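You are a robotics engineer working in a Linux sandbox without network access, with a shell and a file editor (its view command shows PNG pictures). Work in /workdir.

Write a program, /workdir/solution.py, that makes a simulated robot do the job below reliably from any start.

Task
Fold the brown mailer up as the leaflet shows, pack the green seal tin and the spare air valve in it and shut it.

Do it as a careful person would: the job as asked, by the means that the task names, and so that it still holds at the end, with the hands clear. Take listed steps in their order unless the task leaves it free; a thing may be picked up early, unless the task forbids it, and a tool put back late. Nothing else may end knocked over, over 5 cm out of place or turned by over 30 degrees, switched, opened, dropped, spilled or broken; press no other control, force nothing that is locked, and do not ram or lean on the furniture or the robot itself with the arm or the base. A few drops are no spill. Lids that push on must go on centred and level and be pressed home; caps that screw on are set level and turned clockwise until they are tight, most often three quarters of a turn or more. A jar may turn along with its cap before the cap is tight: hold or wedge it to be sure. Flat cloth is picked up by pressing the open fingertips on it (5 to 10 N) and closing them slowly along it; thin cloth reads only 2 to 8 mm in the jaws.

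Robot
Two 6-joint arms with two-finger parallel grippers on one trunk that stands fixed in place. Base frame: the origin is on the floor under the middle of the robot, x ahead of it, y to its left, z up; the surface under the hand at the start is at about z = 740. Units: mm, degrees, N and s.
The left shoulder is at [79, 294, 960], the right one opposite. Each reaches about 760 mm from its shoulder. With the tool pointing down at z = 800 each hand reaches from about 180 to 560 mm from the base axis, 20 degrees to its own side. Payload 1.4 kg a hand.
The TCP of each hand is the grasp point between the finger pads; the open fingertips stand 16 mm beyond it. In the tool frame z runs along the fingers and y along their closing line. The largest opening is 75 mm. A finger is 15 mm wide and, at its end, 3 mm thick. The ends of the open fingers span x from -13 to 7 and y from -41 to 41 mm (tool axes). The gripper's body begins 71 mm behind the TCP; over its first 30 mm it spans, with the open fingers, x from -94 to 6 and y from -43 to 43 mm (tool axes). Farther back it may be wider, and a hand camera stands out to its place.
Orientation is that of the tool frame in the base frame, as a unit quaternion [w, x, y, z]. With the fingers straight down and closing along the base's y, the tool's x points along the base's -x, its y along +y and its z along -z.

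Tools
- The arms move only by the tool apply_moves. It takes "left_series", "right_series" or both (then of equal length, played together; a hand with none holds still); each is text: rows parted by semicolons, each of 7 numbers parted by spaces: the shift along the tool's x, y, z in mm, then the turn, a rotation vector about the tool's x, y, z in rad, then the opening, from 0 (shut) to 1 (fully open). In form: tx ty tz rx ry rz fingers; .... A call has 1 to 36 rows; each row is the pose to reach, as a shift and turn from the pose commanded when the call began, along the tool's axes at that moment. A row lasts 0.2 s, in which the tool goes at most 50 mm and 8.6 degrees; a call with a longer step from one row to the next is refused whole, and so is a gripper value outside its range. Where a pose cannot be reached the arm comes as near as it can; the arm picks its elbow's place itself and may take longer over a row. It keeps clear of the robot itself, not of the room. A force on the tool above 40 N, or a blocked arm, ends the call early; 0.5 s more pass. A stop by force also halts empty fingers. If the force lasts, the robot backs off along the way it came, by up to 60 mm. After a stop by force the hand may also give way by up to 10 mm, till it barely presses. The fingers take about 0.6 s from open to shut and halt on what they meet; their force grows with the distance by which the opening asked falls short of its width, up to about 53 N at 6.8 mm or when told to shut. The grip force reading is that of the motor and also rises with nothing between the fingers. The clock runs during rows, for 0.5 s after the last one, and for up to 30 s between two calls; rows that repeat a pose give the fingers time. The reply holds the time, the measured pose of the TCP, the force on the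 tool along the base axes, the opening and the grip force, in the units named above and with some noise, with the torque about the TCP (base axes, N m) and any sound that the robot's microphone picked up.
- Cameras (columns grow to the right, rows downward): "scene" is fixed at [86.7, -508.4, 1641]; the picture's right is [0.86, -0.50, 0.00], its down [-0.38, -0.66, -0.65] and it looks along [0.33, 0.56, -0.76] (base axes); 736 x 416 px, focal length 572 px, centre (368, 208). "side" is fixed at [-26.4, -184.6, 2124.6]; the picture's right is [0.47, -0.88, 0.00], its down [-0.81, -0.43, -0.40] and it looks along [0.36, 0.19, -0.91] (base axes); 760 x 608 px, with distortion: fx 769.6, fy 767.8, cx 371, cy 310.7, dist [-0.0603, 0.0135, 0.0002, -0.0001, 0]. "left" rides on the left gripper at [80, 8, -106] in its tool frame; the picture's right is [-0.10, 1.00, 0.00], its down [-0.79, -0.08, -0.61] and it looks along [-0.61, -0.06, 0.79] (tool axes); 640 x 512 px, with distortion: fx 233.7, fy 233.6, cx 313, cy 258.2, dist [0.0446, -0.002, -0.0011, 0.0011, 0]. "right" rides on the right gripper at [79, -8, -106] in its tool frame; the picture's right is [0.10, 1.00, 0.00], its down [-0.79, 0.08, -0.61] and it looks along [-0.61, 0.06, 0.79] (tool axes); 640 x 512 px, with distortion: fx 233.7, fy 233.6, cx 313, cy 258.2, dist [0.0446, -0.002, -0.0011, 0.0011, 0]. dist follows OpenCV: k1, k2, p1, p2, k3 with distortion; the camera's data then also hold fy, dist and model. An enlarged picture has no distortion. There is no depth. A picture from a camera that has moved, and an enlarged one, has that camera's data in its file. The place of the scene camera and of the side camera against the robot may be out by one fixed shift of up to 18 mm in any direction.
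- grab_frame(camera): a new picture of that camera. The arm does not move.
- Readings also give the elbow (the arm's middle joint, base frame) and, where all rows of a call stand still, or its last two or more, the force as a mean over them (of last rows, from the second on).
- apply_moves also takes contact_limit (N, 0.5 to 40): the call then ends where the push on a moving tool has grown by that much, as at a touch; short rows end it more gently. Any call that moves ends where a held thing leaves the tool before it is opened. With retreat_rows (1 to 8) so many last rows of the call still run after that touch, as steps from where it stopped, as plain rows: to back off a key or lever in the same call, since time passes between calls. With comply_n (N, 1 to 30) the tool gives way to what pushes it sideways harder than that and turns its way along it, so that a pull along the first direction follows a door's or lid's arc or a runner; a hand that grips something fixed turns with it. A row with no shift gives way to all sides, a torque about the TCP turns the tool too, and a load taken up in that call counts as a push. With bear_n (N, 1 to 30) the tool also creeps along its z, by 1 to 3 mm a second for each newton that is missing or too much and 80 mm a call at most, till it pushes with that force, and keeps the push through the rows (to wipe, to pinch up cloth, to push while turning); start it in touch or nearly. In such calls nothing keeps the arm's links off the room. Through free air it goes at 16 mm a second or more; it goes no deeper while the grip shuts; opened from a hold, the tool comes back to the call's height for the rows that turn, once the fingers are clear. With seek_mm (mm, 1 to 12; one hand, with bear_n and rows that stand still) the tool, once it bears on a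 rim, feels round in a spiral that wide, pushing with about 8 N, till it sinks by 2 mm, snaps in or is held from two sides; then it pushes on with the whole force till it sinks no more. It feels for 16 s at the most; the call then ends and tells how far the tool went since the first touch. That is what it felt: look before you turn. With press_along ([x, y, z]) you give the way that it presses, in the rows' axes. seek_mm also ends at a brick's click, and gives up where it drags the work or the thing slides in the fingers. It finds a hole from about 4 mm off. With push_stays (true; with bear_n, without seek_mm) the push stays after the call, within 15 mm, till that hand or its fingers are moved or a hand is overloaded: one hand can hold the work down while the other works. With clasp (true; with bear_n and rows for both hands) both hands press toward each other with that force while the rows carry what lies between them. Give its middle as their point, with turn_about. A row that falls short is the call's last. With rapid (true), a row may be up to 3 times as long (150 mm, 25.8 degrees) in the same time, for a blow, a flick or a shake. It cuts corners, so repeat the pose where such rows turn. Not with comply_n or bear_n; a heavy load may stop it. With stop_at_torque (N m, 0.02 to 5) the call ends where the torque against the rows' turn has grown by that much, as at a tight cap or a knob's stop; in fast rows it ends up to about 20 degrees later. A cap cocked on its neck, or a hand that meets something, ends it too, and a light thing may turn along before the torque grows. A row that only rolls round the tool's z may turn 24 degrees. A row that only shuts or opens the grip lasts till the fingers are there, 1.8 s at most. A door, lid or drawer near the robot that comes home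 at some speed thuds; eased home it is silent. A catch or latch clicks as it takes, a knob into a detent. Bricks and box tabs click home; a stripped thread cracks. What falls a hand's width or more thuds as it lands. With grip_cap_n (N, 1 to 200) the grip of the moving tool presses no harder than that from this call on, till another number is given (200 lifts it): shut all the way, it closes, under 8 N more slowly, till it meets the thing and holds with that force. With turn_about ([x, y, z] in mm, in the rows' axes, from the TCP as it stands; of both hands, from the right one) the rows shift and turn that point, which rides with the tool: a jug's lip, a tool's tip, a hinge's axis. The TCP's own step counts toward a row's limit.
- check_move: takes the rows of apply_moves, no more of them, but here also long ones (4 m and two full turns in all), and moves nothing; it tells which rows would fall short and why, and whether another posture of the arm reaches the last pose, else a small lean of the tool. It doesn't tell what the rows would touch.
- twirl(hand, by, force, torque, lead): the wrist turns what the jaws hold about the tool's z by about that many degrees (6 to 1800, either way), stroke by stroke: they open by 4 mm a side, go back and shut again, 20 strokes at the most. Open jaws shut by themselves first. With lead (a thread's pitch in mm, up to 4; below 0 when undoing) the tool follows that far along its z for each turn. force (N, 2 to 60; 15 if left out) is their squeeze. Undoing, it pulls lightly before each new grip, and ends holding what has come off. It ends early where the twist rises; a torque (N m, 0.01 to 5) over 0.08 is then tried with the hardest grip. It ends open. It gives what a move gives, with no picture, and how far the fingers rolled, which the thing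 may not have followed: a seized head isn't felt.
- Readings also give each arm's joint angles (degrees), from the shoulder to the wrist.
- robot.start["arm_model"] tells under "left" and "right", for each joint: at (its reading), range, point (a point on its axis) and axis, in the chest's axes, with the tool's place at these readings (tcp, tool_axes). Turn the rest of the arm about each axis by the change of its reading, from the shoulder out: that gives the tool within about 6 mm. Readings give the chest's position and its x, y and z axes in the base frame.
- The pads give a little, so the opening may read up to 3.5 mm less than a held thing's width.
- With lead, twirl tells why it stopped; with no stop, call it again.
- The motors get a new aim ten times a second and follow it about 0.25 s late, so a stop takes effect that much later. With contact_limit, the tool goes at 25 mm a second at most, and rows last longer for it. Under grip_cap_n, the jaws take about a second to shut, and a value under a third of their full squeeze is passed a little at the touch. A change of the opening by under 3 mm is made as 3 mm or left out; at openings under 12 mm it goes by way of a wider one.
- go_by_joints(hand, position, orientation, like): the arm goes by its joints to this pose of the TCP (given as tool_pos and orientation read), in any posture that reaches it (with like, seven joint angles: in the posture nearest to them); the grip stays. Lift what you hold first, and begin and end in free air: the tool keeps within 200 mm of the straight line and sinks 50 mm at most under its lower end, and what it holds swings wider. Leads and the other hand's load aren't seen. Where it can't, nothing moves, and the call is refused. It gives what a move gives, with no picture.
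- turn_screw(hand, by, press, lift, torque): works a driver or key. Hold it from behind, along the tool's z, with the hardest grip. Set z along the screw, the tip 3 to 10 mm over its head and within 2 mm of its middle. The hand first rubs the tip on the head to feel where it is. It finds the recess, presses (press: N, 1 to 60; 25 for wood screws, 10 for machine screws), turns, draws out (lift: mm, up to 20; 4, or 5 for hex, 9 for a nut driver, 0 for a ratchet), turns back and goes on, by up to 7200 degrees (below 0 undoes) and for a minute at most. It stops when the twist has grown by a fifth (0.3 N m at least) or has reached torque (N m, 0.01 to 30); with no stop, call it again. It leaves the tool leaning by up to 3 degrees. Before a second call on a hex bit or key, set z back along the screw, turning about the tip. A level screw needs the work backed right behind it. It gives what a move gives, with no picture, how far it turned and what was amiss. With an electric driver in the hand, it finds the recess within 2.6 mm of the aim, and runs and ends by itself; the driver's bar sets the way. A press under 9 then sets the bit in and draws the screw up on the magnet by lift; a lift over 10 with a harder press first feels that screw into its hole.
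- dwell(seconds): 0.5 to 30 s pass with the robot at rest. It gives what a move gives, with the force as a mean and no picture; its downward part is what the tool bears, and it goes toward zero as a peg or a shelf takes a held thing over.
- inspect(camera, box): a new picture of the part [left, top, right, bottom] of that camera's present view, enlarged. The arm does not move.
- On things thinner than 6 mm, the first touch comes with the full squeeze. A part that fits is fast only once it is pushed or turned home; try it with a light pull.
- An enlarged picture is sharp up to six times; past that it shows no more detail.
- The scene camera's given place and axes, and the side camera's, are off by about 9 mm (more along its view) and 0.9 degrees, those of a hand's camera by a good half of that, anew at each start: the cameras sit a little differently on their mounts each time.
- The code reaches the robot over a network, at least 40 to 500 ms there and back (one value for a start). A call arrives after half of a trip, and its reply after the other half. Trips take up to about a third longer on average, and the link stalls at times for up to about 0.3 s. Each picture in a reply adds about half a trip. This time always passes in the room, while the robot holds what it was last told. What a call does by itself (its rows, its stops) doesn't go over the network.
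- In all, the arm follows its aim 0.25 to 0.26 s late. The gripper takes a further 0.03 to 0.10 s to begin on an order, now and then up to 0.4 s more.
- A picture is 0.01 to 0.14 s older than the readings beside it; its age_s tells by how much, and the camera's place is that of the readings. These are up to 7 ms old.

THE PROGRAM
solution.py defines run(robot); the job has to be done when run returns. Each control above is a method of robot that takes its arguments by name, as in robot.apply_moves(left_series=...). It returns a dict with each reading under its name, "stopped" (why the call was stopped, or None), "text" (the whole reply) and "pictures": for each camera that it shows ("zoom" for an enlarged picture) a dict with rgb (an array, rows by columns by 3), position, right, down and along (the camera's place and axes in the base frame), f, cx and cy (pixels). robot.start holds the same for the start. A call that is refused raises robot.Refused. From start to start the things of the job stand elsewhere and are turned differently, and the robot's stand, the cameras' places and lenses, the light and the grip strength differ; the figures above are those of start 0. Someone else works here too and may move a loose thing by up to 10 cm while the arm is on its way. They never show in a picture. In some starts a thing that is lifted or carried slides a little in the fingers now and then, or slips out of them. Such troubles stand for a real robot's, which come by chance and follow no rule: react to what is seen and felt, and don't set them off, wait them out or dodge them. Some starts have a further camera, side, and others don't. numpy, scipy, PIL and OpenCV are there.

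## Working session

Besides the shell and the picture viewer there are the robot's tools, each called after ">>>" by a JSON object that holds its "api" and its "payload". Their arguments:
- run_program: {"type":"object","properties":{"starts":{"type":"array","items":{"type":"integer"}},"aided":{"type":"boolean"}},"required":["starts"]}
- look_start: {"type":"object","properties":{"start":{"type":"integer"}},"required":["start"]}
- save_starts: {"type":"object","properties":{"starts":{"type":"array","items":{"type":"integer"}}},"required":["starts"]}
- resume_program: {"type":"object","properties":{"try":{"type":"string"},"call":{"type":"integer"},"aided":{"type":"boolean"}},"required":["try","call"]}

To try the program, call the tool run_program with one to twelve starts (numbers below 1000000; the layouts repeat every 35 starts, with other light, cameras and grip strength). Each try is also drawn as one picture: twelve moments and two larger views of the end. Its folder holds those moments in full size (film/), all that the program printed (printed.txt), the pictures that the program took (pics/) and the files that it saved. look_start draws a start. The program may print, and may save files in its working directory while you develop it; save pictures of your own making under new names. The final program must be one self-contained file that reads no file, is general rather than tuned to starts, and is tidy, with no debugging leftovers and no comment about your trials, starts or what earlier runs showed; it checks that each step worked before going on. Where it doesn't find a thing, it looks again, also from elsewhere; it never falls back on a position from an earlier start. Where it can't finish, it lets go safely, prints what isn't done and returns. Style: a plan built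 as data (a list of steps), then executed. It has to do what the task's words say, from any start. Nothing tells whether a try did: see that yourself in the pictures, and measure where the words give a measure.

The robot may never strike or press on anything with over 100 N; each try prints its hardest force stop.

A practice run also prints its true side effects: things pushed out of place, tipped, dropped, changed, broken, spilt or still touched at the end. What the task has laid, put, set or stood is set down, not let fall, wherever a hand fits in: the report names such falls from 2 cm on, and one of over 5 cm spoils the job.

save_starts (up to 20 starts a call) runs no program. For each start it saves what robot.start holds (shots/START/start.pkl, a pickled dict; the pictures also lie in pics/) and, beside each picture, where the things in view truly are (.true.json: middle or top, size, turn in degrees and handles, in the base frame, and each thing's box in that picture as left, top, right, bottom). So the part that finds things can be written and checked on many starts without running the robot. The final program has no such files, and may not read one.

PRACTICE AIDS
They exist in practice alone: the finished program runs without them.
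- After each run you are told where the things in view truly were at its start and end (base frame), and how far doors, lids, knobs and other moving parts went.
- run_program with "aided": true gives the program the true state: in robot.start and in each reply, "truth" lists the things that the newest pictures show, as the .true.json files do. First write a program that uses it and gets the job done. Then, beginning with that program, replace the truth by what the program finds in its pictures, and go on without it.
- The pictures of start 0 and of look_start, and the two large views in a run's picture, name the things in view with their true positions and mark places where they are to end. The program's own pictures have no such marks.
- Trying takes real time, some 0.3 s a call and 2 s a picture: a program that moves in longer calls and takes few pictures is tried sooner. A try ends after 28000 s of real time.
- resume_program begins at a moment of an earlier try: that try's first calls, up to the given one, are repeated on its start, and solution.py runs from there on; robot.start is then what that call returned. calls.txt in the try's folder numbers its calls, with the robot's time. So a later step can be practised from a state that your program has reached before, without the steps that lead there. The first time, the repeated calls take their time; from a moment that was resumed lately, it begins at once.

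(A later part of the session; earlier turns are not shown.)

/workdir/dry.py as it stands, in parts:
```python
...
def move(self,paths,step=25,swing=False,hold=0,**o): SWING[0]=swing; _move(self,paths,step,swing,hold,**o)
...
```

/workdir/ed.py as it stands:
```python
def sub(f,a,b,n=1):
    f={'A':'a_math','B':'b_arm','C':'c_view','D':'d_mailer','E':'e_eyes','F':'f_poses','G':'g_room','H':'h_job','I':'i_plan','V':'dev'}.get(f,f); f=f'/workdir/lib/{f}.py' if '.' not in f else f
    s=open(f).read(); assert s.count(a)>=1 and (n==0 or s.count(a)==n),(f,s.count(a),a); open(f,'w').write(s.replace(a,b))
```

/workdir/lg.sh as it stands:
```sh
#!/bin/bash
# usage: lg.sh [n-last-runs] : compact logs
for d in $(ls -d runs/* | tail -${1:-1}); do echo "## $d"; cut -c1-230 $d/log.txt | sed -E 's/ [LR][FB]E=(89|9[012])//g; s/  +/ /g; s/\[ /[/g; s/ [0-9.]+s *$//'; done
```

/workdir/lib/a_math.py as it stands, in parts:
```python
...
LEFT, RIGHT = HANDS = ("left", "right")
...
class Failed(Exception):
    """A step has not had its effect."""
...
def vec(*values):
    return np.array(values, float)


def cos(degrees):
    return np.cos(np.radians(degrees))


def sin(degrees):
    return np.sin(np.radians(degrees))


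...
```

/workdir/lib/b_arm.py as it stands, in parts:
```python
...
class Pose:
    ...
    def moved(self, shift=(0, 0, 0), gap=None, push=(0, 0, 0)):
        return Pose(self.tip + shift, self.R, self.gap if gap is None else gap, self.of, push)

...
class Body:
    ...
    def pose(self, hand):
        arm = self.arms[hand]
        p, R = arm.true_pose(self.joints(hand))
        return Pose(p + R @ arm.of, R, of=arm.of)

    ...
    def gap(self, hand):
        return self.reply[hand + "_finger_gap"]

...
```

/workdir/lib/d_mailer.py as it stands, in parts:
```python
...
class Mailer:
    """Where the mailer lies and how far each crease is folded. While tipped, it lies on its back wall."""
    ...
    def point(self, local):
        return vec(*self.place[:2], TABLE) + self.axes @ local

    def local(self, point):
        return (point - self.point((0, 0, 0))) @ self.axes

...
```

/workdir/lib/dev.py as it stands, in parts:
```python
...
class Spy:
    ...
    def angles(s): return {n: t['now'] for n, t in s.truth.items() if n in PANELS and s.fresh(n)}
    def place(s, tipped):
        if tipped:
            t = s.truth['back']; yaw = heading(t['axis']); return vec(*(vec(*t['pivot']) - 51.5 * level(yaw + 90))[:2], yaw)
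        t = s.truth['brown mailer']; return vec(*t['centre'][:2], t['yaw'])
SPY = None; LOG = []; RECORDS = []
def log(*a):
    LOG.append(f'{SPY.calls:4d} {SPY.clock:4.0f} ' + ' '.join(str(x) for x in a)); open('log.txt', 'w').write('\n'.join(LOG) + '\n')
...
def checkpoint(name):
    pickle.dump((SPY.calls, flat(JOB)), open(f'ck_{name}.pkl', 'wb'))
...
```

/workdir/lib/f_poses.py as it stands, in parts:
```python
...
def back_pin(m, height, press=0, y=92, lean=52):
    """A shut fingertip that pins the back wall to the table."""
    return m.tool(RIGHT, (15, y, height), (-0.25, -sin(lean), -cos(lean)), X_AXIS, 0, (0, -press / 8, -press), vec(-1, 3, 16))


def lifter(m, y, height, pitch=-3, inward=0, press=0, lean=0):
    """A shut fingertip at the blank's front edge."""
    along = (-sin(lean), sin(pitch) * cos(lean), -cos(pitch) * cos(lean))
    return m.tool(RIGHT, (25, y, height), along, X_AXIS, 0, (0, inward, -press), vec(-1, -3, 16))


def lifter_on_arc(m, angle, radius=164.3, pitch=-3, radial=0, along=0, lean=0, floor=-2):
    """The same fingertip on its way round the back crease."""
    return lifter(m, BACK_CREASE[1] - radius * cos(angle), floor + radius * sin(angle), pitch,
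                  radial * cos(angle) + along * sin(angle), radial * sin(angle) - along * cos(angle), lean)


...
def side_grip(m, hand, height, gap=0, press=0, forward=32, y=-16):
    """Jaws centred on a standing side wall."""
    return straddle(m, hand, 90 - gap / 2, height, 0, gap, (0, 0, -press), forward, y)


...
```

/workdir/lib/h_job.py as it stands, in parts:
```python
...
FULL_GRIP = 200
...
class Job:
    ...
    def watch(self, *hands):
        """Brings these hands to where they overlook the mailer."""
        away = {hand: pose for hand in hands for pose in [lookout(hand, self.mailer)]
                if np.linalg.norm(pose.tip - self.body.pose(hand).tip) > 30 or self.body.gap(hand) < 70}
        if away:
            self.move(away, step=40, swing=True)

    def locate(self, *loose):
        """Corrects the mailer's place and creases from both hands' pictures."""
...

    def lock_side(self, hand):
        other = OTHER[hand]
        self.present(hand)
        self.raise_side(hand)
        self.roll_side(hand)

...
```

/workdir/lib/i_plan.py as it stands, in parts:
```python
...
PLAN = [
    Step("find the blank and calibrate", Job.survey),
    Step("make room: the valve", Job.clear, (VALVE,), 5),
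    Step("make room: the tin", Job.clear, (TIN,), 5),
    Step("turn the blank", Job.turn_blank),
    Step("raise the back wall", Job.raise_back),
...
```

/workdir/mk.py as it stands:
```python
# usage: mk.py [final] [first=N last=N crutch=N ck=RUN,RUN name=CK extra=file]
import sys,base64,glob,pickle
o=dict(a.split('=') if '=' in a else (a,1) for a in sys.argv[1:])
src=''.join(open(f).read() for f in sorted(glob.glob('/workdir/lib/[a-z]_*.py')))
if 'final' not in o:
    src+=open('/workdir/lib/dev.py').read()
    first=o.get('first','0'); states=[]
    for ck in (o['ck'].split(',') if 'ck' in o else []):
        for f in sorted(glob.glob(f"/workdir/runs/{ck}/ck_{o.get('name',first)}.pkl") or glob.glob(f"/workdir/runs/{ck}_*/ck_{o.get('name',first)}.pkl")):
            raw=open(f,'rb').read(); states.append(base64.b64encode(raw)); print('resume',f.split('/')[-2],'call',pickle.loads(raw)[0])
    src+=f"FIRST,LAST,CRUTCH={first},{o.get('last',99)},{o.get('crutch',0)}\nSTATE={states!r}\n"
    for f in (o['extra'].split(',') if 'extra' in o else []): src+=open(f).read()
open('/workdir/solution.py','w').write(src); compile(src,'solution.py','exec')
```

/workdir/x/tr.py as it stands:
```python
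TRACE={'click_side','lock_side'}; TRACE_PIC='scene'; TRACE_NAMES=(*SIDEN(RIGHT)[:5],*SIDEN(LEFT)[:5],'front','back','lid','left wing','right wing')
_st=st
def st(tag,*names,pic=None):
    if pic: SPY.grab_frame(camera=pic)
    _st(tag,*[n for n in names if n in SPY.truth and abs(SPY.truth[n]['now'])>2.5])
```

>>> {"api": "resume_program", "payload": {"try": "093_start17", "call": 261, "aided": true}}

```text
start 17: the program ran to its end; ended at 541 s after 47 calls; force stops 0; side effects: none; picture: runs/095_start17/film.png
truly, at the start (base frame, mm): brown mailer middle [478.0, 32.0, 741.0], turned -171.0 degrees; green seal tin middle [373.0, 213.0, 748.0], turned -3.0 degrees; brown mailer inside top [479.0, 28.0, 743.0], turned -171.0 degrees; spare air valve middle [382.0, -257.0, 749.0], turned 108.0 degrees; brown mailer right front ear middle [355.0, 95.0, 741.0], turned to -0.0 degrees (shut 90.0, open 0.0); brown mailer right lid wing middle [400.0, -144.0, 741.0], turned to 0.0 degrees (shut 90.0, open 0.0); brown mailer right back ear middle [379.0, -64.0, 741.0], turned to 0.0 degrees (shut 90.0, open 0.0); brown mailer front wall middle [466.0, 113.0, 741.0], turned to 0.0 degrees (shut 90.0, open 0.0); brown mailer right inner wall middle [290.0, 3.0, 741.0], turned to -0.0 degrees (shut 90.0, open 0.0); brown mailer right wall top middle [322.0, 8.0, 741.0], turned to -0.0 degrees (shut 90.0, open 0.0); brown mailer right outer wall middle [356.0, 13.0, 741.0], turned to -0.0 degrees (shut 90.0, open 0.0); brown mailer lid middle [503.0, -128.0, 741.0], turned to -0.0 degrees (shut 90.0, open 0.0); brown mailer back wall middle [491.0, -49.0, 741.0], turned to -0.0 degrees (shut 90.0, open 0.0); brown mailer tuck flap middle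 [515.0, -204.0, 741.0], turned to -0.0 degrees (shut 90.0, open 0.0); brown mailer left front ear middle [577.0, 129.0, 741.0], turned to -0.0 degrees (shut 90.0, open 0.0); brown mailer left outer wall middle [601.0, 51.0, 741.0], turned to -0.0 degrees (shut 90.0, open 0.0)
truly, at the end (base frame, mm): brown mailer middle [413.0, -125.0, 741.0], turned -86.0 degrees; green seal tin middle [393.0, 300.0, 748.0], turned -5.0 degrees; spare air valve middle [378.0, -429.0, 749.0], turned 178.0 degrees; brown mailer right front ear middle [385.0, -218.0, 774.0], turned to 87.5 degrees (shut 90.0, open 0.0); brown mailer right back ear middle [455.0, -215.0, 774.0], turned to 81.5 degrees (shut 90.0, open 0.0); brown mailer right outer wall middle [422.0, -248.0, 742.0], turned to 0.7 degrees (shut 90.0, open 0.0); brown mailer front wall middle [356.0, -129.0, 771.0], turned to 79.4 degrees (shut 90.0, open 0.0); brown mailer right wall top middle [424.0, -282.0, 742.0], turned to -0.0 degrees (shut 90.0, open 0.0); brown mailer left inner wall middle [406.0, -24.0, 802.0], turned to 62.8 degrees (shut 90.0, open 0.0); brown mailer right lid wing middle [493.0, -223.0, 851.0], turned to 0.1 degrees (shut 90.0, open 0.0); brown mailer left lid wing middle [478.0, -15.0, 851.0], turned to 0.1 degrees (shut 90.0, open 0.0); brown mailer left wall top middle [404.0, 5.0, 793.0], turned to 53.4 degrees (shut 90.0, open 0.0); brown mailer right inner wall middle [427.0, -315.0, 743.0], turned to -0.1 degrees (shut 90.0, open 0.0); brown mailer left front ear middle [372.0, -37.0, 774.0], turned to 89.4 degrees (shut 90.0, open 0.0); brown mailer back wall middle [470.0, -120.0, 772.0], turned to 79.3 degrees (shut 90.0, open 0.0); brown mailer left outer wall middle [405.0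, -12.0, 766.0], turned to 51.4 degrees (shut 90.0, open 0.0)
truly, parts that move: brown mailer right front ear turns from 90 (shut) to 0 (open) degrees: -0 at the start, -0 to 91.7 on the way, 87.5 at the end; brown mailer right lid wing turns from 90 (shut) to 0 (open) degrees: 0 at the start, 0 to 0.1 on the way, 0.1 at the end; brown mailer right back ear turns from 90 (shut) to 0 (open) degrees: 0 at the start, 0 to 91.3 on the way, 81.5 at the end; brown mailer front wall turns from 90 (shut) to 0 (open) degrees: 0 at the start, 0 to 91.2 on the way, 79.4 at the end; brown mailer right inner wall turns from 90 (shut) to 0 (open) degrees: -0 at the start, -0.1 to -0 on the way, -0.1 at the end; brown mailer right wall top turns from 90 (shut) to 0 (open) degrees: -0 at the start, -0.1 to -0 on the way, -0 at the end; brown mailer right outer wall turns from 90 (shut) to 0 (open) degrees: -0 at the start, -0 to 0.9 on the way, 0.7 at the end; brown mailer lid turns from 90 (shut) to 0 (open) degrees: -0 at the start, -0.6 to -0 on the way, -0.1 at the end
lock the left side: the side wall's tab has not clicked
NOT DONE 10 lock the left side
```

```bash
cd /workdir && ./lg.sh
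```

```text
## runs/095_start17
 261 476 == 9 roll the left side in
 265 481 loc carry:1079 [416 -127 -88] err [-1.9 -0.8 0.6] front=91 back=90 LBE=83 mis 0.06
 277 502 loc roll_side:1513 [415 -127 -87] err [-2.5 -1.6 0.6] front=91 LI=11 LT=94 LO=86 mis 0.08
 280 508 == 10 lock the left side
 282 509 click_side:1521: l [-87 -20 32] F[-5 -5 5] g21 r [90 9 13] F[1 -5 18] g2 LO=90 LT=98 LI=61 front=91 back=90
 284 511 click_side:1522: l [-87 -20 35] F[1 2 -3] g16 r [89 9 13] F[2 -6 17] g2 LO=90 LT=78 LI=90 front=91 back=90
 286 513 click_side:1521: l [-89 -17 29] F[3 2 5] g22 r [89 11 14] F[1 -3 14] g2 LO=89 LT=78 LI=89 front=91 back=88
 288 515 click_side:1522: l [-91 -15 34] F[1 1 -8] g8 r [89 11 14] F[1 -4 12] g2 LO=90 LT=69 LI=111 front=91 back=88
 290 517 click_side:1526: l [-92 -19 27] F[2 1 18] g8 r [89 11 14] F[0 1 10] g2 LO=90 LT=70 LI=110 front=91 back=88
 292 520 click_side:1527: l [-93 -20 21] F[-5 0 8] g18 r [88 11 14] F[0 -1 10] g2 LO=90 LT=70 LI=106 front=91 back=88
 294 522 click_side:1528: l [-91 -23 77] F[0 1 -4] g18 r [88 11 14] F[0 -1 9] g2 LO=90 LT=70 LI=106 front=91 back=89
 296 524 click_side:1529: l [-93 -25 73] F[0 0 2] g5 r [88 11 14] F[0 0 9] g2 LO=90 LT=70 LI=106 front=91 back=89
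 302 531 click_side:1531: l [-93 -16 63] F[-4 -4 25] g5 r [88 11 14] F[-1 1 8] g2 LO=90 LT=72 LI=103 front=91 back=89
 304 534 click_side:1532: l [-91 -13 80] F[4 2 -3] g26 r [88 11 14] F[0 -2 11] g2 LO=90 LT=71 LI=104 front=91 back=89
 304 534 PRINT lock the left side: the side wall's tab has not clicked
 308 541 PRINT NOT DONE 10 lock the left side
```

```bash
cd /workdir && cat > x/k1.py <<'EOF'
def click_side(self, hand):
    m, body, clicks = self.mailer, self.body, self.body.clicks
    for _ in range(3):
        self.move({hand: side_grip(m, hand, 31, 22, forward=30, y=-12)}, step=5, grip_cap_n=FULL_GRIP)
        self.move({hand: side_grip(m, hand, 35, forward=30, y=-12)}, step=2, hold=3)
        if body.gap(hand) < 12: break
    self.move({hand: side_grip(m, hand, 35, 15, forward=30, y=-12)}, hold=3)
    self.move({hand: side_grip(m, hand, 34, 15, forward=50, y=24)}, step=6)
    self.move({hand: side_grip(m, hand, 34, forward=50, y=24)}, hold=5, grip_cap_n=8)
    for z in (30, 26, 22, 18, 14, 10, 7):
        self.move({hand: side_grip(m, hand, z, press=5, forward=50, y=24)}, step=2, hold=1)
        if body.clicks > clicks: break
    self.move({hand: side_grip(m, hand, 30, 20, forward=50, y=24)}, hold=3, grip_cap_n=FULL_GRIP)
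    raise Failed('end')
Job.click_side = click_side
EOF
python3 mk.py first=10 last=11 crutch=1 ck=095_start17 extra=x/tr.py,x/k1.py
```

```text
resume 095_start17 call 280
```

>>> {"api": "resume_program", "payload": {"try": "095_start17", "call": 280, "aided": true}}

```text
start 17: the program ran to its end; ended at 542 s after 29 calls; force stops 1, the hardest at 43 N; side effects: none; picture: runs/096_start17/film.png
truly, at the start (base frame, mm): brown mailer middle [478.0, 32.0, 741.0], turned -171.0 degrees; green seal tin middle [373.0, 213.0, 748.0], turned -3.0 degrees; brown mailer inside top [479.0, 28.0, 743.0], turned -171.0 degrees; spare air valve middle [382.0, -257.0, 749.0], turned 108.0 degrees; brown mailer right front ear middle [355.0, 95.0, 741.0], turned to -0.0 degrees (shut 90.0, open 0.0); brown mailer right lid wing middle [400.0, -144.0, 741.0], turned to 0.0 degrees (shut 90.0, open 0.0); brown mailer right back ear middle [379.0, -64.0, 741.0], turned to 0.0 degrees (shut 90.0, open 0.0); brown mailer front wall middle [466.0, 113.0, 741.0], turned to 0.0 degrees (shut 90.0, open 0.0); brown mailer right inner wall middle [290.0, 3.0, 741.0], turned to -0.0 degrees (shut 90.0, open 0.0); brown mailer right wall top middle [322.0, 8.0, 741.0], turned to -0.0 degrees (shut 90.0, open 0.0); brown mailer right outer wall middle [356.0, 13.0, 741.0], turned to -0.0 degrees (shut 90.0, open 0.0); brown mailer lid middle [503.0, -128.0, 741.0], turned to -0.0 degrees (shut 90.0, open 0.0); brown mailer back wall middle [491.0, -49.0, 741.0], turned to -0.0 degrees (shut 90.0, open 0.0); brown mailer tuck flap middle [515.0, -204.0, 741.0], turned to -0.0 degrees (shut 90.0, open 0.0); brown mailer left front ear middle [577.0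, 129.0, 741.0], turned to -0.0 degrees (shut 90.0, open 0.0); brown mailer left outer wall middle [601.0, 51.0, 741.0], turned to -0.0 degrees (shut 90.0, open 0.0)
truly, at the end (base frame, mm): brown mailer middle [421.0, -128.0, 741.0], turned -88.0 degrees; green seal tin middle [393.0, 300.0, 748.0], turned -5.0 degrees; brown mailer inside top [425.0, -128.0, 743.0], turned -88.0 degrees; spare air valve middle [378.0, -429.0, 749.0], turned 178.0 degrees; brown mailer left wall top middle [418.0, -38.0, 804.0], turned to 69.6 degrees (shut 90.0, open 0.0); brown mailer left front ear middle [390.0, -39.0, 771.0], turned to 89.5 degrees (shut 90.0, open 0.0); brown mailer right front ear middle [395.0, -220.0, 771.0], turned to 87.5 degrees (shut 90.0, open 0.0); brown mailer left inner wall middle [419.0, -42.0, 775.0], turned to 108.8 degrees (shut 90.0, open 0.0); brown mailer left outer wall middle [418.0, -35.0, 772.0], turned to 89.8 degrees (shut 90.0, open 0.0); brown mailer right back ear middle [457.0, -220.0, 774.0], turned to 81.5 degrees (shut 90.0, open 0.0); brown mailer left back ear middle [452.0, -37.0, 774.0], turned to 89.5 degrees (shut 90.0, open 0.0); brown mailer right outer wall middle [424.0, -252.0, 742.0], turned to 0.6 degrees (shut 90.0, open 0.0); brown mailer front wall middle [369.0, -129.0, 772.0], turned to 90.1 degrees (shut 90.0, open 0.0); brown mailer right lid wing middle [492.0, -231.0, 851.0], turned to 0.1 degrees (shut 90.0, open 0.0); brown mailer right wall top middle [425.0, -286.0, 742.0], turned to -0.1 degrees (shut 90.0, open 0.0); brown mailer left lid wing middle [486.0, -22.0, 851.0], turned to 0.1 degrees (shut 90.0, open 0.0)
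truly, parts that move: brown mailer right front ear turns from 90 (shut) to 0 (open) degrees: -0 at the start, -0 to 91.3 on the way, 87.5 at the end; brown mailer right lid wing turns from 90 (shut) to 0 (open) degrees: 0 at the start, 0 to 0.1 on the way, 0.1 at the end; brown mailer right back ear turns from 90 (shut) to 0 (open) degrees: 0 at the start, 0 to 91.4 on the way, 81.5 at the end; brown mailer front wall turns from 90 (shut) to 0 (open) degrees: 0 at the start, 0 to 91.2 on the way, 90.1 at the end; brown mailer right inner wall turns from 90 (shut) to 0 (open) degrees: -0 at the start, -0.1 to -0 on the way, -0.1 at the end; brown mailer right wall top turns from 90 (shut) to 0 (open) degrees: -0 at the start, -0.1 to -0 on the way, -0.1 at the end; brown mailer right outer wall turns from 90 (shut) to 0 (open) degrees: -0 at the start, -0 to 0.6 on the way, 0.6 at the end; brown mailer lid turns from 90 (shut) to 0 (open) degrees: -0 at the start, -0.6 to -0 on the way, -0.6 at the end
lock the left side: stopped in row 3 (left hand): the force on the tool passed its limit at 43 N (the readings are from after the stop); the commanded pose is now the measured one
NOT DONE 10 lock the left side
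```

```bash
cd /workdir && ./lg.sh
```

```text
## runs/096_start17
 280 508 == 10 lock the left side
 282 509 click_side:1855: l [-87 -20 32] F[-6 -5 5] g21 r [90 9 13] F[0 -5 17] g2 LO=90 LT=98 LI=61 front=91
 284 512 click_side:1856: l [-87 -20 35] F[-1 1 -1] g16 r [90 9 13] F[2 -5 16] g2 LO=90 LT=80 LI=87 front=91
 286 514 click_side:1855: l [-89 -18 30] F[0 -1 4] g22 r [89 10 13] F[1 -4 20] g2 LO=89 LT=87 LI=77 front=91
 288 516 click_side:1856: l [-91 -16 34] F[1 1 -6] g8 r [89 11 14] F[2 -5 15] g2 LO=90 LT=68 LI=112 front=91
 290 519 click_side:1858: l [-89 -17 36] F[1 -1 -5] g15 r [89 11 14] F[1 -3 13] g2 LO=89 LT=72 LI=100 front=91
 292 521 click_side:1859: l [-90 11 29] F[0 -3 7] g15 r [90 12 14] F[-1 -2 13] g2 LO=89 LT=72 LI=100 front=91
 294 524 click_side:1860: l [-90 14 29] F[1 -2 7] g12 r [91 12 14] F[0 -2 12] g2 LO=90 LT=69 LI=106 front=91
 296 526 click_side:1862: l [-91 17 25] F[-2 -4 17] g12 r [91 12 14] F[-1 -2 13] g2 LO=90 LT=70 LI=111 front=91
 298 528 click_side:1862: l [-92 18 24] F[-7 -8 21] g9 r [91 12 14] F[0 0 11] g2 LO=90 LT=70 LI=110 front=91
 300 530 click_side:1862: l [-92 18 23] F[-5 -8 28] g9 r [91 12 14] F[0 0 11] g2 LO=90 LT=70 LI=110 front=91
 302 532 click_side:1862: l [-93 17 19] F[-9 -11 29] g9 r [91 12 14] F[0 1 11] g2 LO=90 LT=70 LI=110 front=91
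 304 533 click_side:1862: l [-93 18 18] F[-8 -13 36] g9 r [91 12 14] F[-1 1 10] g2 LO=90 LT=70 LI=110 front=91
 305 535 STOP click_side:1862 stopped in row 3 (left hand): the force on the tool passed its limit at 43 N (the readings are from after the 
 305 535 PRINT lock the left side: stopped in row 3 (left hand): the force on the tool passed its limit at 43 N (the readings are from after the stop); the commanded pose is now the measured one
 309 542 PRINT NOT DONE 10 lock the left side
```

```bash
cd /workdir && cat > x/tab.py <<'EOF'
TRACE={'click_side'}; TRACE_PIC='scene'
def st(tag,*names,pic=None):
    b, m = JOB.body, JOB.mailer; h = LEFT if not JOB.locked else RIGHT
    o,t,i=(SPY.truth[f'{h} {n}']['now'] for n in ('outer','top','inner'))
    x=93.3+61.1*cos(o)+6.7*cos(o+t)+62*cos(o+t+i); z=1.5+61.1*sin(o)+6.7*sin(o+t)+62*sin(o+t+i)
    F=(vec(*b.reply[h + '_wrist_force']) @ m.axes).round().astype(int)
    log(tag[-4:], m.local(b.pose(h).tip).round().astype(int), f"F{F} g{b.gap(h):.1f} S{b.reply[h+'_grip_force']:.0f} {o:.1f} {t:.1f} tab {x:.2f} {z:.2f}")
EOF
cat > x/k1.py <<'EOF'
def click_side(self, hand):
    m, body, clicks = self.mailer, self.body, self.body.clicks
    def grip(height, gap=0, press=0): return side_grip(m, hand, height, gap, press, 30, -12)
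    for _ in range(3):
        self.move({hand: grip(31, 22)}, step=5, grip_cap_n=FULL_GRIP)
        self.move({hand: grip(35)}, step=2, hold=3)
        if body.gap(hand) < 12: break
    for cap in (20, 10, 30):
        self.move({hand: grip(35)}, hold=3, grip_cap_n=cap)
        for z in (30, 25, 20):
            self.move({hand: grip(z, press=8)}, step=2, hold=1)
        for c in (cap * .6, cap * .35, 2):
            self.move({hand: grip(20, press=8)}, hold=3, grip_cap_n=c)
        self.move({hand: grip(30, 18)}, hold=3, grip_cap_n=FULL_GRIP)
        if body.clicks > clicks: break
        self.move({hand: grip(35)}, step=2, hold=3)
    raise Failed('end')
Job.click_side = click_side
EOF
python3 mk.py first=10 last=11 crutch=1 ck=095_start17 extra=x/tab.py,x/k1.py
```

```text
resume 095_start17 call 280
```

>>> {"api": "resume_program", "payload": {"try": "095_start17", "call": 280, "aided": true}}

```text
start 17: the program ran to its end; ended at 540 s after 28 calls; force stops 0; side effects: none; picture: runs/097_start17/film.png
truly, at the start (base frame, mm): brown mailer middle [478.0, 32.0, 741.0], turned -171.0 degrees; green seal tin middle [373.0, 213.0, 748.0], turned -3.0 degrees; brown mailer inside top [479.0, 28.0, 743.0], turned -171.0 degrees; spare air valve middle [382.0, -257.0, 749.0], turned 108.0 degrees; brown mailer right front ear middle [355.0, 95.0, 741.0], turned to -0.0 degrees (shut 90.0, open 0.0); brown mailer right lid wing middle [400.0, -144.0, 741.0], turned to 0.0 degrees (shut 90.0, open 0.0); brown mailer right back ear middle [379.0, -64.0, 741.0], turned to 0.0 degrees (shut 90.0, open 0.0); brown mailer front wall middle [466.0, 113.0, 741.0], turned to 0.0 degrees (shut 90.0, open 0.0); brown mailer right inner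 wall middle [290.0, 3.0, 741.0], turned to -0.0 degrees (shut 90.0, open 0.0); brown mailer right wall top middle [322.0, 8.0, 741.0], turned to -0.0 degrees (shut 90.0, open 0.0); brown mailer right outer wall middle [356.0, 13.0, 741.0], turned to -0.0 degrees (shut 90.0, open 0.0); brown mailer lid middle [503.0, -128.0, 741.0], turned to -0.0 degrees (shut 90.0, open 0.0); brown mailer back wall middle [491.0, -49.0, 741.0], turned to -0.0 degrees (shut 90.0, open 0.0); brown mailer tuck flap middle [515.0, -204.0, 741.0], turned to -0.0 degrees (shut 90.0, open 0.0); brown mailer left front ear middle [577.0, 129.0, 741.0], turned to -0.0 degrees (shut 90.0, open 0.0); brown mailer left outer wall middle [601.0, 51.0, 741.0], turned to -0.0 degrees (shut 90.0, open 0.0)
truly, at the end (base frame, mm): brown mailer middle [406.0, -127.0, 741.0], turned -90.0 degrees; green seal tin middle [393.0, 300.0, 748.0], turned -5.0 degrees; brown mailer inside top [410.0, -127.0, 743.0], turned -90.0 degrees; spare air valve middle [378.0, -429.0, 749.0], turned 178.0 degrees; brown mailer right front ear middle [377.0, -218.0, 770.0], turned to 87.5 degrees (shut 90.0, open 0.0); brown mailer left wall top middle [407.0, -37.0, 803.0], turned to 81.9 degrees (shut 90.0, open 0.0); brown mailer right back ear middle [436.0, -220.0, 771.0], turned to 81.5 degrees (shut 90.0, open 0.0); brown mailer right outer wall middle [406.0, -251.0, 742.0], turned to 0.1 degrees (shut 90.0, open 0.0); brown mailer left front ear middle [378.0, -37.0, 770.0], turned to 89.5 degrees (shut 90.0, open 0.0); brown mailer right lid wing middle [460.0, -232.0, 852.0], turned to 0.1 degrees (shut 90.0, open 0.0); brown mailer left inner wall middle [407.0, -41.0, 774.0], turned to 97.4 degrees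 (shut 90.0, open 0.0); brown mailer left outer wall middle [407.0, -34.0, 772.0], turned to 89.6 degrees (shut 90.0, open 0.0); brown mailer front wall middle [355.0, -127.0, 772.0], turned to 90.7 degrees (shut 90.0, open 0.0); brown mailer right wall top middle [405.0, -285.0, 742.0], turned to -0.1 degrees (shut 90.0, open 0.0); brown mailer left lid wing middle [461.0, -23.0, 852.0], turned to 0.1 degrees (shut 90.0, open 0.0); brown mailer right inner wall middle [405.0, -318.0, 742.0], turned to -0.1 degrees (shut 90.0, open 0.0)
truly, parts that move: brown mailer right front ear turns from 90 (shut) to 0 (open) degrees: -0 at the start, -0 to 91.2 on the way, 87.5 at the end; brown mailer right lid wing turns from 90 (shut) to 0 (open) degrees: 0 at the start, 0 to 0.1 on the way, 0.1 at the end; brown mailer right back ear turns from 90 (shut) to 0 (open) degrees: 0 at the start, 0 to 91 on the way, 81.5 at the end; brown mailer front wall turns from 90 (shut) to 0 (open) degrees: 0 at the start, 0 to 91.3 on the way, 90.7 at the end; brown mailer right inner wall turns from 90 (shut) to 0 (open) degrees: -0 at the start, -0.1 to -0 on the way, -0.1 at the end; brown mailer right wall top turns from 90 (shut) to 0 (open) degrees: -0 at the start, -0.1 to -0 on the way, -0.1 at the end; brown mailer right outer wall turns from 90 (shut) to 0 (open) degrees: -0 at the start, -0 to 0.7 on the way, 0.1 at the end; brown mailer lid turns from 90 (shut) to 0 (open) degrees: -0 at the start, -0 to -0 on the way, -0 at the end
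lock the left side: end
NOT DONE 10 lock the left side
```

```bash
cd /workdir && ./lg.sh
```

```text
## runs/097_start17
 280 508 == 10 lock the left side
 282 509 1858 [-87 -20 32] F[-6 -5 5] g21.2 S6 89.8 98.5 tab 65.07 3.60
 284 512 1859 [-87 -20 35] F[-1 1 -1] g16.4 S41 90.4 80.0 tab 72.43 3.28
 286 514 1858 [-89 -18 30] F[0 -1 4] g22.2 S0 88.9 87.2 tab 70.08 3.63
 288 516 1859 [-91 -16 34] F[0 0 -6] g8.4 S60 90.1 68.1 tab 87.19 3.09
 290 518 1862 [-91 -16 34] F[-1 0 -6] g8.8 S20 90.1 68.0 tab 87.09 3.10
 292 520 1864 [-93 -17 28] F[-5 -3 20] g9.0 S22 90.4 71.9 tab 87.14 2.64
 294 522 1864 [-94 -17 25] F[-4 -4 27] g9.0 S22 90.4 73.5 tab 86.98 2.46
 296 524 1864 [-96 -18 22] F[-5 -5 30] g9.0 S21 90.4 73.7 tab 87.08 2.44
 298 526 1866 [-97 -18 21] F[-5 -5 29] g9.0 S13 90.4 74.0 tab 86.96 2.40
 299 528 HEAR click_side:1866 heard: click
 300 528 1866 [-92 -12 19] F[-1 -1 20] g9.4 S8 90.4 82.2 tab 87.09 1.47
 302 530 1866 [-92 -11 17] F[-1 1 17] g9.6 S5 90.4 82.3 tab 86.99 1.45
 304 532 1867 [-94 -17 30] F[-1 1 -3] g18.4 S0 89.6 81.9 tab 85.91 1.60
 304 532 PRINT lock the left side: end
 308 540 PRINT NOT DONE 10 lock the left side
```

```bash
cd /workdir && cat > /tmp/e.py <<'EOF'
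from ed import sub
s=open('lib/h_job.py').read()
a=s.index('    def click_side'); b=s.index('    def lock_side')
s=s[:a]+'''    def click_side(self, hand):
        """Squeezes the inner wall against the outer one, and strokes it down in a slackening grip till its tab clicks."""
        m, body, clicks = self.mailer, self.body, self.body.clicks

        def grip(height, gap=0, press=0):
            return side_grip(m, hand, height, gap, press, 30, -12)

        for _ in range(7):
            self.move({hand: grip(31, 20)}, step=5, hold=1, grip_cap_n=FULL_GRIP)
            self.move({hand: grip(35)}, step=2, hold=3)
            for squeeze, height in ((16, 28), (10, 24), (7, 20), (4, 17)):
                if body.clicks == clicks and 6 < body.gap(hand) < 12:
                    self.move({hand: grip(height, press=7)}, step=1.5, hold=3, grip_cap_n=squeeze)
            if body.clicks > clicks:
                self.move({hand: body.pose(hand).moved(gap=30)}, hold=3, grip_cap_n=FULL_GRIP)
                m.angles.update({hand + " outer": 90, hand + " top": 85, hand + " inner": 95, "front": 89, "back": 90})
                return self.locked.append(hand)
        raise Failed("the side wall's tab has not clicked")

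'''+s[b:]
open('lib/h_job.py','w').write(s)
EOF
PYTHONPATH=. python3 /tmp/e.py; python3 mk.py first=10 last=20 crutch=1 ck=095_start17 extra=x/tab.py
```

```text
resume 095_start17 call 280
```

>>> {"api": "resume_program", "payload": {"try": "095_start17", "call": 280, "aided": true}}

```text
start 17: the program ran to its end; ended at 875 s after 236 calls; force stops 0; side effects: none; picture: runs/098_start17/film.png
truly, at the start (base frame, mm): brown mailer middle [478.0, 32.0, 741.0], turned -171.0 degrees; green seal tin middle [373.0, 213.0, 748.0], turned -3.0 degrees; brown mailer inside top [479.0, 28.0, 743.0], turned -171.0 degrees; spare air valve middle [382.0, -257.0, 749.0], turned 108.0 degrees; brown mailer right front ear middle [355.0, 95.0, 741.0], turned to -0.0 degrees (shut 90.0, open 0.0); brown mailer right lid wing middle [400.0, -144.0, 741.0], turned to 0.0 degrees (shut 90.0, open 0.0); brown mailer right back ear middle [379.0, -64.0, 741.0], turned to 0.0 degrees (shut 90.0, open 0.0); brown mailer front wall middle [466.0, 113.0, 741.0], turned to 0.0 degrees (shut 90.0, open 0.0); brown mailer right inner wall middle [290.0, 3.0, 741.0], turned to -0.0 degrees (shut 90.0, open 0.0); brown mailer right wall top middle [322.0, 8.0, 741.0], turned to -0.0 degrees (shut 90.0, open 0.0); brown mailer right outer wall middle [356.0, 13.0, 741.0], turned to -0.0 degrees (shut 90.0, open 0.0); brown mailer lid middle [503.0, -128.0, 741.0], turned to -0.0 degrees (shut 90.0, open 0.0); brown mailer back wall middle [491.0, -49.0, 741.0], turned to -0.0 degrees (shut 90.0, open 0.0); brown mailer tuck flap middle [515.0, -204.0, 741.0], turned to -0.0 degrees (shut 90.0, open 0.0); brown mailer left front ear middle [577.0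, 129.0, 741.0], turned to -0.0 degrees (shut 90.0, open 0.0); brown mailer left outer wall middle [601.0, 51.0, 741.0], turned to -0.0 degrees (shut 90.0, open 0.0)
truly, at the end (base frame, mm): brown mailer middle [440.0, -24.0, 741.0], turned -111.0 degrees; green seal tin middle [445.0, -2.0, 751.0], turned -25.0 degrees; brown mailer inside top [444.0, -26.0, 743.0], turned -111.0 degrees; spare air valve middle [417.0, -50.0, 752.0], turned 157.0 degrees; brown mailer right wall top middle [408.0, -109.0, 803.0], turned to 82.6 degrees (shut 90.0, open 0.0); brown mailer right outer wall middle [406.0, -112.0, 772.0], turned to 89.6 degrees (shut 90.0, open 0.0); brown mailer right front ear middle [380.0, -98.0, 771.0], turned to 89.4 degrees (shut 90.0, open 0.0); brown mailer right inner wall middle [409.0, -105.0, 774.0], turned to 96.7 degrees (shut 90.0, open 0.0); brown mailer right lid wing middle [413.0, -99.0, 778.0], turned to 96.1 degrees (shut 90.0, open 0.0); brown mailer left front ear middle [445.0, 70.0, 771.0], turned to 89.5 degrees (shut 90.0, open 0.0); brown mailer left wall top middle [473.0, 60.0, 803.0], turned to 81.3 degrees (shut 90.0, open 0.0); brown mailer left outer wall middle [474.0, 63.0, 772.0], turned to 89.6 degrees (shut 90.0, open 0.0); brown mailer left lid wing middle [471.0, 51.0, 778.0], turned to 91.9 degrees (shut 90.0, open 0.0); brown mailer left inner wall middle [471.0, 56.0, 774.0], turned to 97.9 degrees (shut 90.0, open 0.0); brown mailer front wall middle [392.0, -6.0, 772.0], turned to 89.2 degrees (shut 90.0, open 0.0); brown mailer tuck flap middle [395.0, -7.0, 771.0], turned to 88.1 degrees (shut 90.0, open 0.0)
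truly, parts that move: brown mailer right front ear turns from 90 (shut) to 0 (open) degrees: -0 at the start, -0 to 91.3 on the way, 89.4 at the end; brown mailer right lid wing turns from 90 (shut) to 0 (open) degrees: 0 at the start, 0 to 163.7 on the way, 96.1 at the end; brown mailer right back ear turns from 90 (shut) to 0 (open) degrees: 0 at the start, 0 to 91.1 on the way, 89.4 at the end; brown mailer front wall turns from 90 (shut) to 0 (open) degrees: 0 at the start, 0 to 91.1 on the way, 89.2 at the end; brown mailer right inner wall turns from 90 (shut) to 0 (open) degrees: -0 at the start, -0.1 to 111.5 on the way, 96.7 at the end; brown mailer right wall top turns from 90 (shut) to 0 (open) degrees: -0 at the start, -0.1 to 99.5 on the way, 82.6 at the end; brown mailer right outer wall turns from 90 (shut) to 0 (open) degrees: -0 at the start, -0 to 90.4 on the way, 89.6 at the end; brown mailer lid turns from 90 (shut) to 0 (open) degrees: -0 at the start, -0.6 to 91.5 on the way, 91.5 at the end
DONE 874s
```

```bash
cd /workdir && ./lg.sh
```

```text
## runs/098_start17
 280 508 == 10 lock the left side
 282 510 1525 [-87 -18 31] F[-6 -4 1] g21.2 S8 89.1 97.4 tab 66.50 3.54
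 284 512 1526 [-90 -18 35] F[-1 0 -5] g8.4 S60 90.0 70.1 tab 87.11 2.88
 285 515 HEAR click_side:1529 heard: click
 286 515 1529 [-93 -17 29] F[-2 -4 23] g9.2 S20 90.4 80.1 tab 87.02 1.71
 288 517 1531 [-95 -19 28] F[7 6 -4] g30.2 S0 89.6 80.2 tab 85.94 1.80
 298 531 loc finish_side:1552 [415 -126 -86] err [-0.7 -0.6 0.6] RFE=88 RBE=82 LT=81 LO=90 LI=100 front=90 back=90 mis 0.02
 298 531 == 11 roll the right side in
 302 537 loc carry:1079 [416 -8 -92] err [-1.8 0.2 1.2] RFE=87 LT=80 LO=90 LI=100 front=90 back=90 mis 0.06
 315 558 loc roll_side:1513 [414 -7 -93] err [-3.4 0.6 1.1] LT=81 LO=90 LI=99 RO=86 RT=86 front=90 RI=11 mis 0.06
 318 564 == 12 lock the right side
 320 565 1525 [87 -11 35] F[2 -4 7] g20.4 S4 90.1 99.0 tab 64.56 3.58
 322 568 1526 [87 -12 39] F[-2 3 -1] g16.8 S48 89.6 86.9 tab 70.05 3.38
 324 569 1525 [88 -11 34] F[-1 0 5] g19.6 S0 89.0 91.6 tab 68.61 3.52
 326 572 1526 [87 -10 39] F[2 0 -4] g14.2 S43 90.4 75.2 tab 75.62 3.21
 328 573 1525 [90 -10 32] F[-1 1 4] g20.0 S0 88.9 83.7 tab 71.89 3.54
 330 576 1526 [92 -9 37] F[-2 2 -8] g8.4 S46 90.0 68.5 tab 87.07 3.06
 332 579 1529 [94 -11 30] F[2 -5 20] g9.0 S19 90.3 76.1 tab 87.12 2.18
 333 581 HEAR click_side:1529 heard: click
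 334 581 1529 [94 -10 25] F[-1 -4 17] g9.2 S10 90.3 82.8 tab 87.09 1.41
 336 583 1531 [96 -10 25] F[0 -1 -4] g30.4 S0 89.6 82.6 tab 85.90 1.52
 342 592 loc carry:1079 [421 -4 -89] err [-2.7 0.5 0.8] LT=82 LO=90 LI=99 RT=83 front=89 RI=97 back=89 mis 0.09
 344 597 == 13 pack the valve
 347 600 loc bring:1084 [421 -4 -89] err [-1.9 0.5 0.6] LT=81 LO=90 LI=98 RO=90 RT=83 front=89 RI=97 mis 0.02
 349 604 find valve [378.0, -429.0] err [4. -5.6] 2
 366 629 loc pack:1296 [421 -4 -89] err [-1.7 -0.2 0.5] LT=81 LO=90 LI=98 RO=90 RT=83 front=89 RI=97 back=89 mis 0.03
 374 642 == 14 pack the tin
 377 646 loc bring:1084 [421 -4 -89] err [-2. -0.5 0.5] LT=81 LO=90 LI=98 RO=90 RT=83 front=89 RI=97 mis 0.02
 379 650 find tin [393.0, 300.0] err [-7.2 3.3] 
 395 671 loc pack:1296 [421 -4 -89] err [-1.7 -0.2 0.6] LT=81 LO=90 LI=98 RO=90 RT=83 front=89 RI=97 back=89 mis 0.02
 402 683 == 15 fold the right wing
 405 686 loc bring:1084 [421 -4 -89] err [-1.6 0.2 0.6] LT=81 LO=90 LI=98 RO=90 RT=83(-9) front=89 RI=97 mis 0.02
 407 686 loc hold_lid:1562 [421 -4 -89] err [-1.7 0.3 0.6] LT=81 LO=90 LI=98 RO=90 RT=83 front=89 RI=97 mis 0.02
 426 730 loc fold_wing:1587 [420 -2 -89] err [-1.7 -0.5 1.2] LT=81 LO=90 LI=98 RO=90 RT=83 front=89 RW=96(+2) RI=97 mis 0.02
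 426 730 == 16 fold the left wing
 428 730 loc bring:1084 [420 -2 -89] err [-1.8 -0.5 1.1] LT=81(-9) LO=90 LI=98 RO=90 RT=83 front=89 RW=96 RI=97 mis 0.02
 430 730 loc hold_lid:1562 [420 -2 -89] err [-2. -0.7 1.1] LT=81 LO=90 LI=98 RO=90 RT=83 front=89 RW=96 RI=97 lid=-0(-0) mis 0.02
 450 777 loc fold_wing:1587 [415 -4 -87] err [-2.3 -0.3 0.7] LT=81 LO=90 LI=98 RO=90 RT=83(-8) front=89 RW=96 RI=97 LW=92(-10) mis 0.02 0.3s BAD
 450 777 == 17 fold the tuck flap
 452 777 loc bring:1084 [415 -4 -87] err [-2.1 -0.2 0.7] LT=81 LO=90 LI=98 RO=90 RT=83 front=89 RW=96 RI=97 LW=92 mis 0.02
 454 777 loc hold_front:1106 [415 -4 -87] err [-1.9 -0.2 0.7] LT=81 LO=90 LI=98 RO=90 RT=83 front=89 RW=96 RI=97 LW=92 mis 0.02
 464 792 loc hold_front:1116 [410 -7 -87] err [-3.6 -0.6 0.4] LT=81 LO=90 LI=98 RO=90 RT=83 front=89 RW=96 RI=97 back=90 LW=92 mis 0.01
 468 797 loc carry:1079 [435 -20 -112] err [-2.5 0.3 1.1] LT=81 LO=90 LI=98 RO=90 RT=83 front=89 RW=96 RI=97 back=90 mis 0.01
 474 804 loc bring:1090 [431 -26 -113] err [-1.7 0.1 0.3] LT=81 LO=90 LI=98 RO=90 RT=83(-9) front=89 RW=96 RI=97 LW=92 mis 0.01
 476 804 loc fold_flap:1593 [431 -26 -113] err [-1.8 -0.1 0.3] LT=81 LO=90 LI=98 RO=90 RT=83 front=89 RW=96 RI=97 LW=92 flap=-0(-2) mis 0.01
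 491 832 loc fold_flap:1611 [434 -22 -112] err [-1.4 -0.7 1. ] LT=81 LO=90 LI=98 RO=90 RT=83 front=89 RW=96 RI=97 LW=92(+9) flap=44(+0) mis 0.01
 491 832 == 18 tuck the flap in
 493 832 loc tuck_flap:1618 [434 -22 -112] err [-1.2 -0.6 1. ] LT=81 LO=90 LI=98 RO=90 RT=83 front=89 RW=96 RI=97 LW=92 flap=44(-0) mis 0.01
 501 847 loc tuck_flap:1627 [438 -23 -111] err [-0.8 0.9 0.3] LT=81 LI=98 RO=90 RT=83 front=89 RW=96 RI=97 back=91 LW=92 lid=24(+2) flap=110(+1) mis 0.01
 507 857 loc tuck_flap:1635 [440 -24 -111] err [-2. -0.4 0.7] LT=81 LO=90 LI=98 RO=90 RT=83 front=90 RW=96 RI=97 LW=92 lid=76(+0) flap=101(+0) mis 0.02
 507 857 == 19 press the lid home
 509 857 loc press_lid:1641 [440 -24 -111] err [-2. -0.4 0.7] LT=81 LO=90 LI=98 RO=90 RT=83 front=90 RW=96 RI=97 LW=92 lid=76(-0) flap=101 mis 0.02
 516 874 loc press_lid:1652 [440 -24 -111] err [-1. -1.1 0.9] LT=81 LO=90 LI=98 RO=90 RT=83 front=89 RW=96 RI=97 LW=92 lid=92(+5) flap=88 mis 0.02
 516 874 PRINT DONE
```

```bash
cd /workdir && rm -rf old/lib098 && cp -r lib old/lib098 && cat > x/pry.py <<'EOF'
TRACE={'pry_front_edge','scoop_front_edge'}; TRACE_PIC='right'
def st(tag,*names,pic=None):
    b, m = JOB.body, JOB.mailer; h = LEFT
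    F=(vec(*b.reply[h + '_wrist_force']) @ m.axes).round().astype(int)
    P=Mailer(SPY.place(True))
    log(tag[:1]+tag[-4:], P.local(b.pose(h).tip).round(1), f"F{F}", *[f"{n}={SPY.truth[n]['now']:.1f}" for n in ('back','front')], (m.local(P.point((0,0,0))))[:2].round(1))
EOF
cat > x/p1.py <<'EOF'
def raise_back(self):
    m, body = self.mailer, self.body
    m.tipped = True
    self.watch(*HANDS)
    self.locate("back")
    self.move({LEFT: lifter(m, -119, 60 + 165 * sin(m.angles["back"])), RIGHT: back_pin(m, 50)}, step=40, swing=True)
    self.move({RIGHT: [back_pin(m, 14), back_pin(m, 3, 4)]}, step=6)
    self.move({RIGHT: back_pin(m, 3, 16)}, step=3)
    checkpoint('pin')
    for pitch in (-3, 2):
        self.locate("back")
        self.pry_front_edge(pitch)
    raise Failed('end')
def pry_front_edge(self, pitch):
    m = self.mailer
    self.move({LEFT: [lifter(m, -121, 10, pitch), lifter(m, -121, -2, pitch, press=2)]}, step=6)
    floor = m.local(self.body.pose(LEFT).tip)[2]
    self.move({LEFT: lifter(m, -113, floor - 2, pitch, 3, 4)}, step=3)
    self.move({LEFT: lifter(m, -113, floor - 3, pitch, 8, 6)}, step=3)
    self.move({LEFT: lifter_on_arc(m, 2, pitch=pitch, radial=8, floor=floor)}, step=3)
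    for angle, more, force in ((5, 2, 8), (10, 6, 8), (20, 17, 7.5), (32, 29, 7)):
        self.move({LEFT: lifter_on_arc(m, angle, pitch=pitch + more, radial=force, floor=floor)}, step=6)
    self.move({LEFT: [lifter_on_arc(m, 16, pitch=10, radial=4, floor=floor), lifter_on_arc(m, 12, 182, floor=floor)]}, step=12)
    self.floor = floor
Job.pry_front_edge = pry_front_edge; PLAN[4].action = raise_back; PLAN[4].tries = 1
EOF
python3 mk.py first=4 last=5 crutch=1 ck=075_start17,075_start2,075_start4,075_start10 extra=x/pry.py,x/p1.py
```

```text
resume 075_start17 call 104
resume 075_start2 call 117
resume 075_start4 call 123
resume 075_start10 call 183
```

>>> {"api": "resume_program", "payload": {"try": "075_start17", "call": 104, "aided": true}}

```text
start 17: the program ran to its end; ended at 233 s after 50 calls; force stops 0; side effects: none; picture: runs/099_start17/film.png
truly, at the start (base frame, mm): brown mailer middle [478.0, 32.0, 741.0], turned -171.0 degrees; green seal tin middle [373.0, 213.0, 748.0], turned -3.0 degrees; brown mailer inside top [479.0, 28.0, 743.0], turned -171.0 degrees; spare air valve middle [382.0, -257.0, 749.0], turned 108.0 degrees; brown mailer right front ear middle [355.0, 95.0, 741.0], turned to -0.0 degrees (shut 90.0, open 0.0); brown mailer right lid wing middle [400.0, -144.0, 741.0], turned to 0.0 degrees (shut 90.0, open 0.0); brown mailer right back ear middle [379.0, -64.0, 741.0], turned to 0.0 degrees (shut 90.0, open 0.0); brown mailer front wall middle [466.0, 113.0, 741.0], turned to 0.0 degrees (shut 90.0, open 0.0); brown mailer right inner wall middle [290.0, 3.0, 741.0], turned to -0.0 degrees (shut 90.0, open 0.0); brown mailer right wall top middle [322.0, 8.0, 741.0], turned to -0.0 degrees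 (shut 90.0, open 0.0); brown mailer right outer wall middle [356.0, 13.0, 741.0], turned to -0.0 degrees (shut 90.0, open 0.0); brown mailer lid middle [503.0, -128.0, 741.0], turned to -0.0 degrees (shut 90.0, open 0.0); brown mailer back wall middle [491.0, -49.0, 741.0], turned to -0.0 degrees (shut 90.0, open 0.0); brown mailer tuck flap middle [515.0, -204.0, 741.0], turned to -0.0 degrees (shut 90.0, open 0.0); brown mailer left front ear middle [577.0, 129.0, 741.0], turned to -0.0 degrees (shut 90.0, open 0.0); brown mailer left outer wall middle [601.0, 51.0, 741.0], turned to -0.0 degrees (shut 90.0, open 0.0)
truly, at the end (base frame, mm): brown mailer middle [405.0, -89.0, 742.0], turned -175.0 degrees; green seal tin middle [393.0, 300.0, 748.0], turned -5.0 degrees; brown mailer inside top [406.0, -93.0, 743.0], turned -175.0 degrees; spare air valve middle [378.0, -429.0, 749.0], turned 178.0 degrees; brown mailer back wall middle [412.0, -171.0, 742.0], turned to -0.1 degrees (shut 90.0, open 0.0); brown mailer lid middle [419.0, -251.0, 742.0], turned to 0.1 degrees (shut 90.0, open 0.0); brown mailer right back ear middle [300.0, -179.0, 742.0], turned to 0.1 degrees (shut 90.0, open 0.0); brown mailer right lid wing middle [315.0, -260.0, 742.0], turned to -0.0 degrees (shut 90.0, open 0.0); brown mailer tuck flap middle [426.0, -327.0, 742.0], turned to -0.0 degrees (shut 90.0, open 0.0); brown mailer left lid wing middle [523.0, -242.0, 742.0], turned to 0.9 degrees (shut 90.0, open 0.0); brown mailer left back ear middle [524.0, -159.0, 742.0], turned to 0.6 degrees (shut 90.0, open 0.0); brown mailer right outer wall middle [282.0, -99.0, 742.0], turned to -0.0 degrees (shut 90.0, open 0.0); brown mailer front wall middle [398.0, -7.0, 742.0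], turned to 0.0 degrees (shut 90.0, open 0.0); brown mailer right wall top middle [248.0, -102.0, 742.0], turned to -0.4 degrees (shut 90.0, open 0.0); brown mailer right front ear middle [286.0, -18.0, 742.0], turned to -0.0 degrees (shut 90.0, open 0.0); brown mailer left outer wall middle [529.0, -78.0, 742.0], turned to 0.4 degrees (shut 90.0, open 0.0)
truly, parts that move: brown mailer right front ear turns from 90 (shut) to 0 (open) degrees: -0 at the start, -0 to -0 on the way, -0 at the end; brown mailer right lid wing turns from 90 (shut) to 0 (open) degrees: 0 at the start, 0 to 0 on the way, -0 at the end; brown mailer right back ear turns from 90 (shut) to 0 (open) degrees: 0 at the start, 0 to 0.1 on the way, 0.1 at the end; brown mailer front wall turns from 90 (shut) to 0 (open) degrees: 0 at the start, 0 to 4 on the way, 0 at the end; brown mailer right inner wall turns from 90 (shut) to 0 (open) degrees: -0 at the start, -0 to -0 on the way, -0 at the end; brown mailer right wall top turns from 90 (shut) to 0 (open) degrees: -0 at the start, -0.4 to -0 on the way, -0.4 at the end; brown mailer right outer wall turns from 90 (shut) to 0 (open) degrees: -0 at the start, -0 to 0.1 on the way, -0 at the end; brown mailer lid turns from 90 (shut) to 0 (open) degrees: -0 at the start, -0 to 0.2 on the way, 0.1 at the end
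raise the back wall: end
NOT DONE 4 raise the back wall
```

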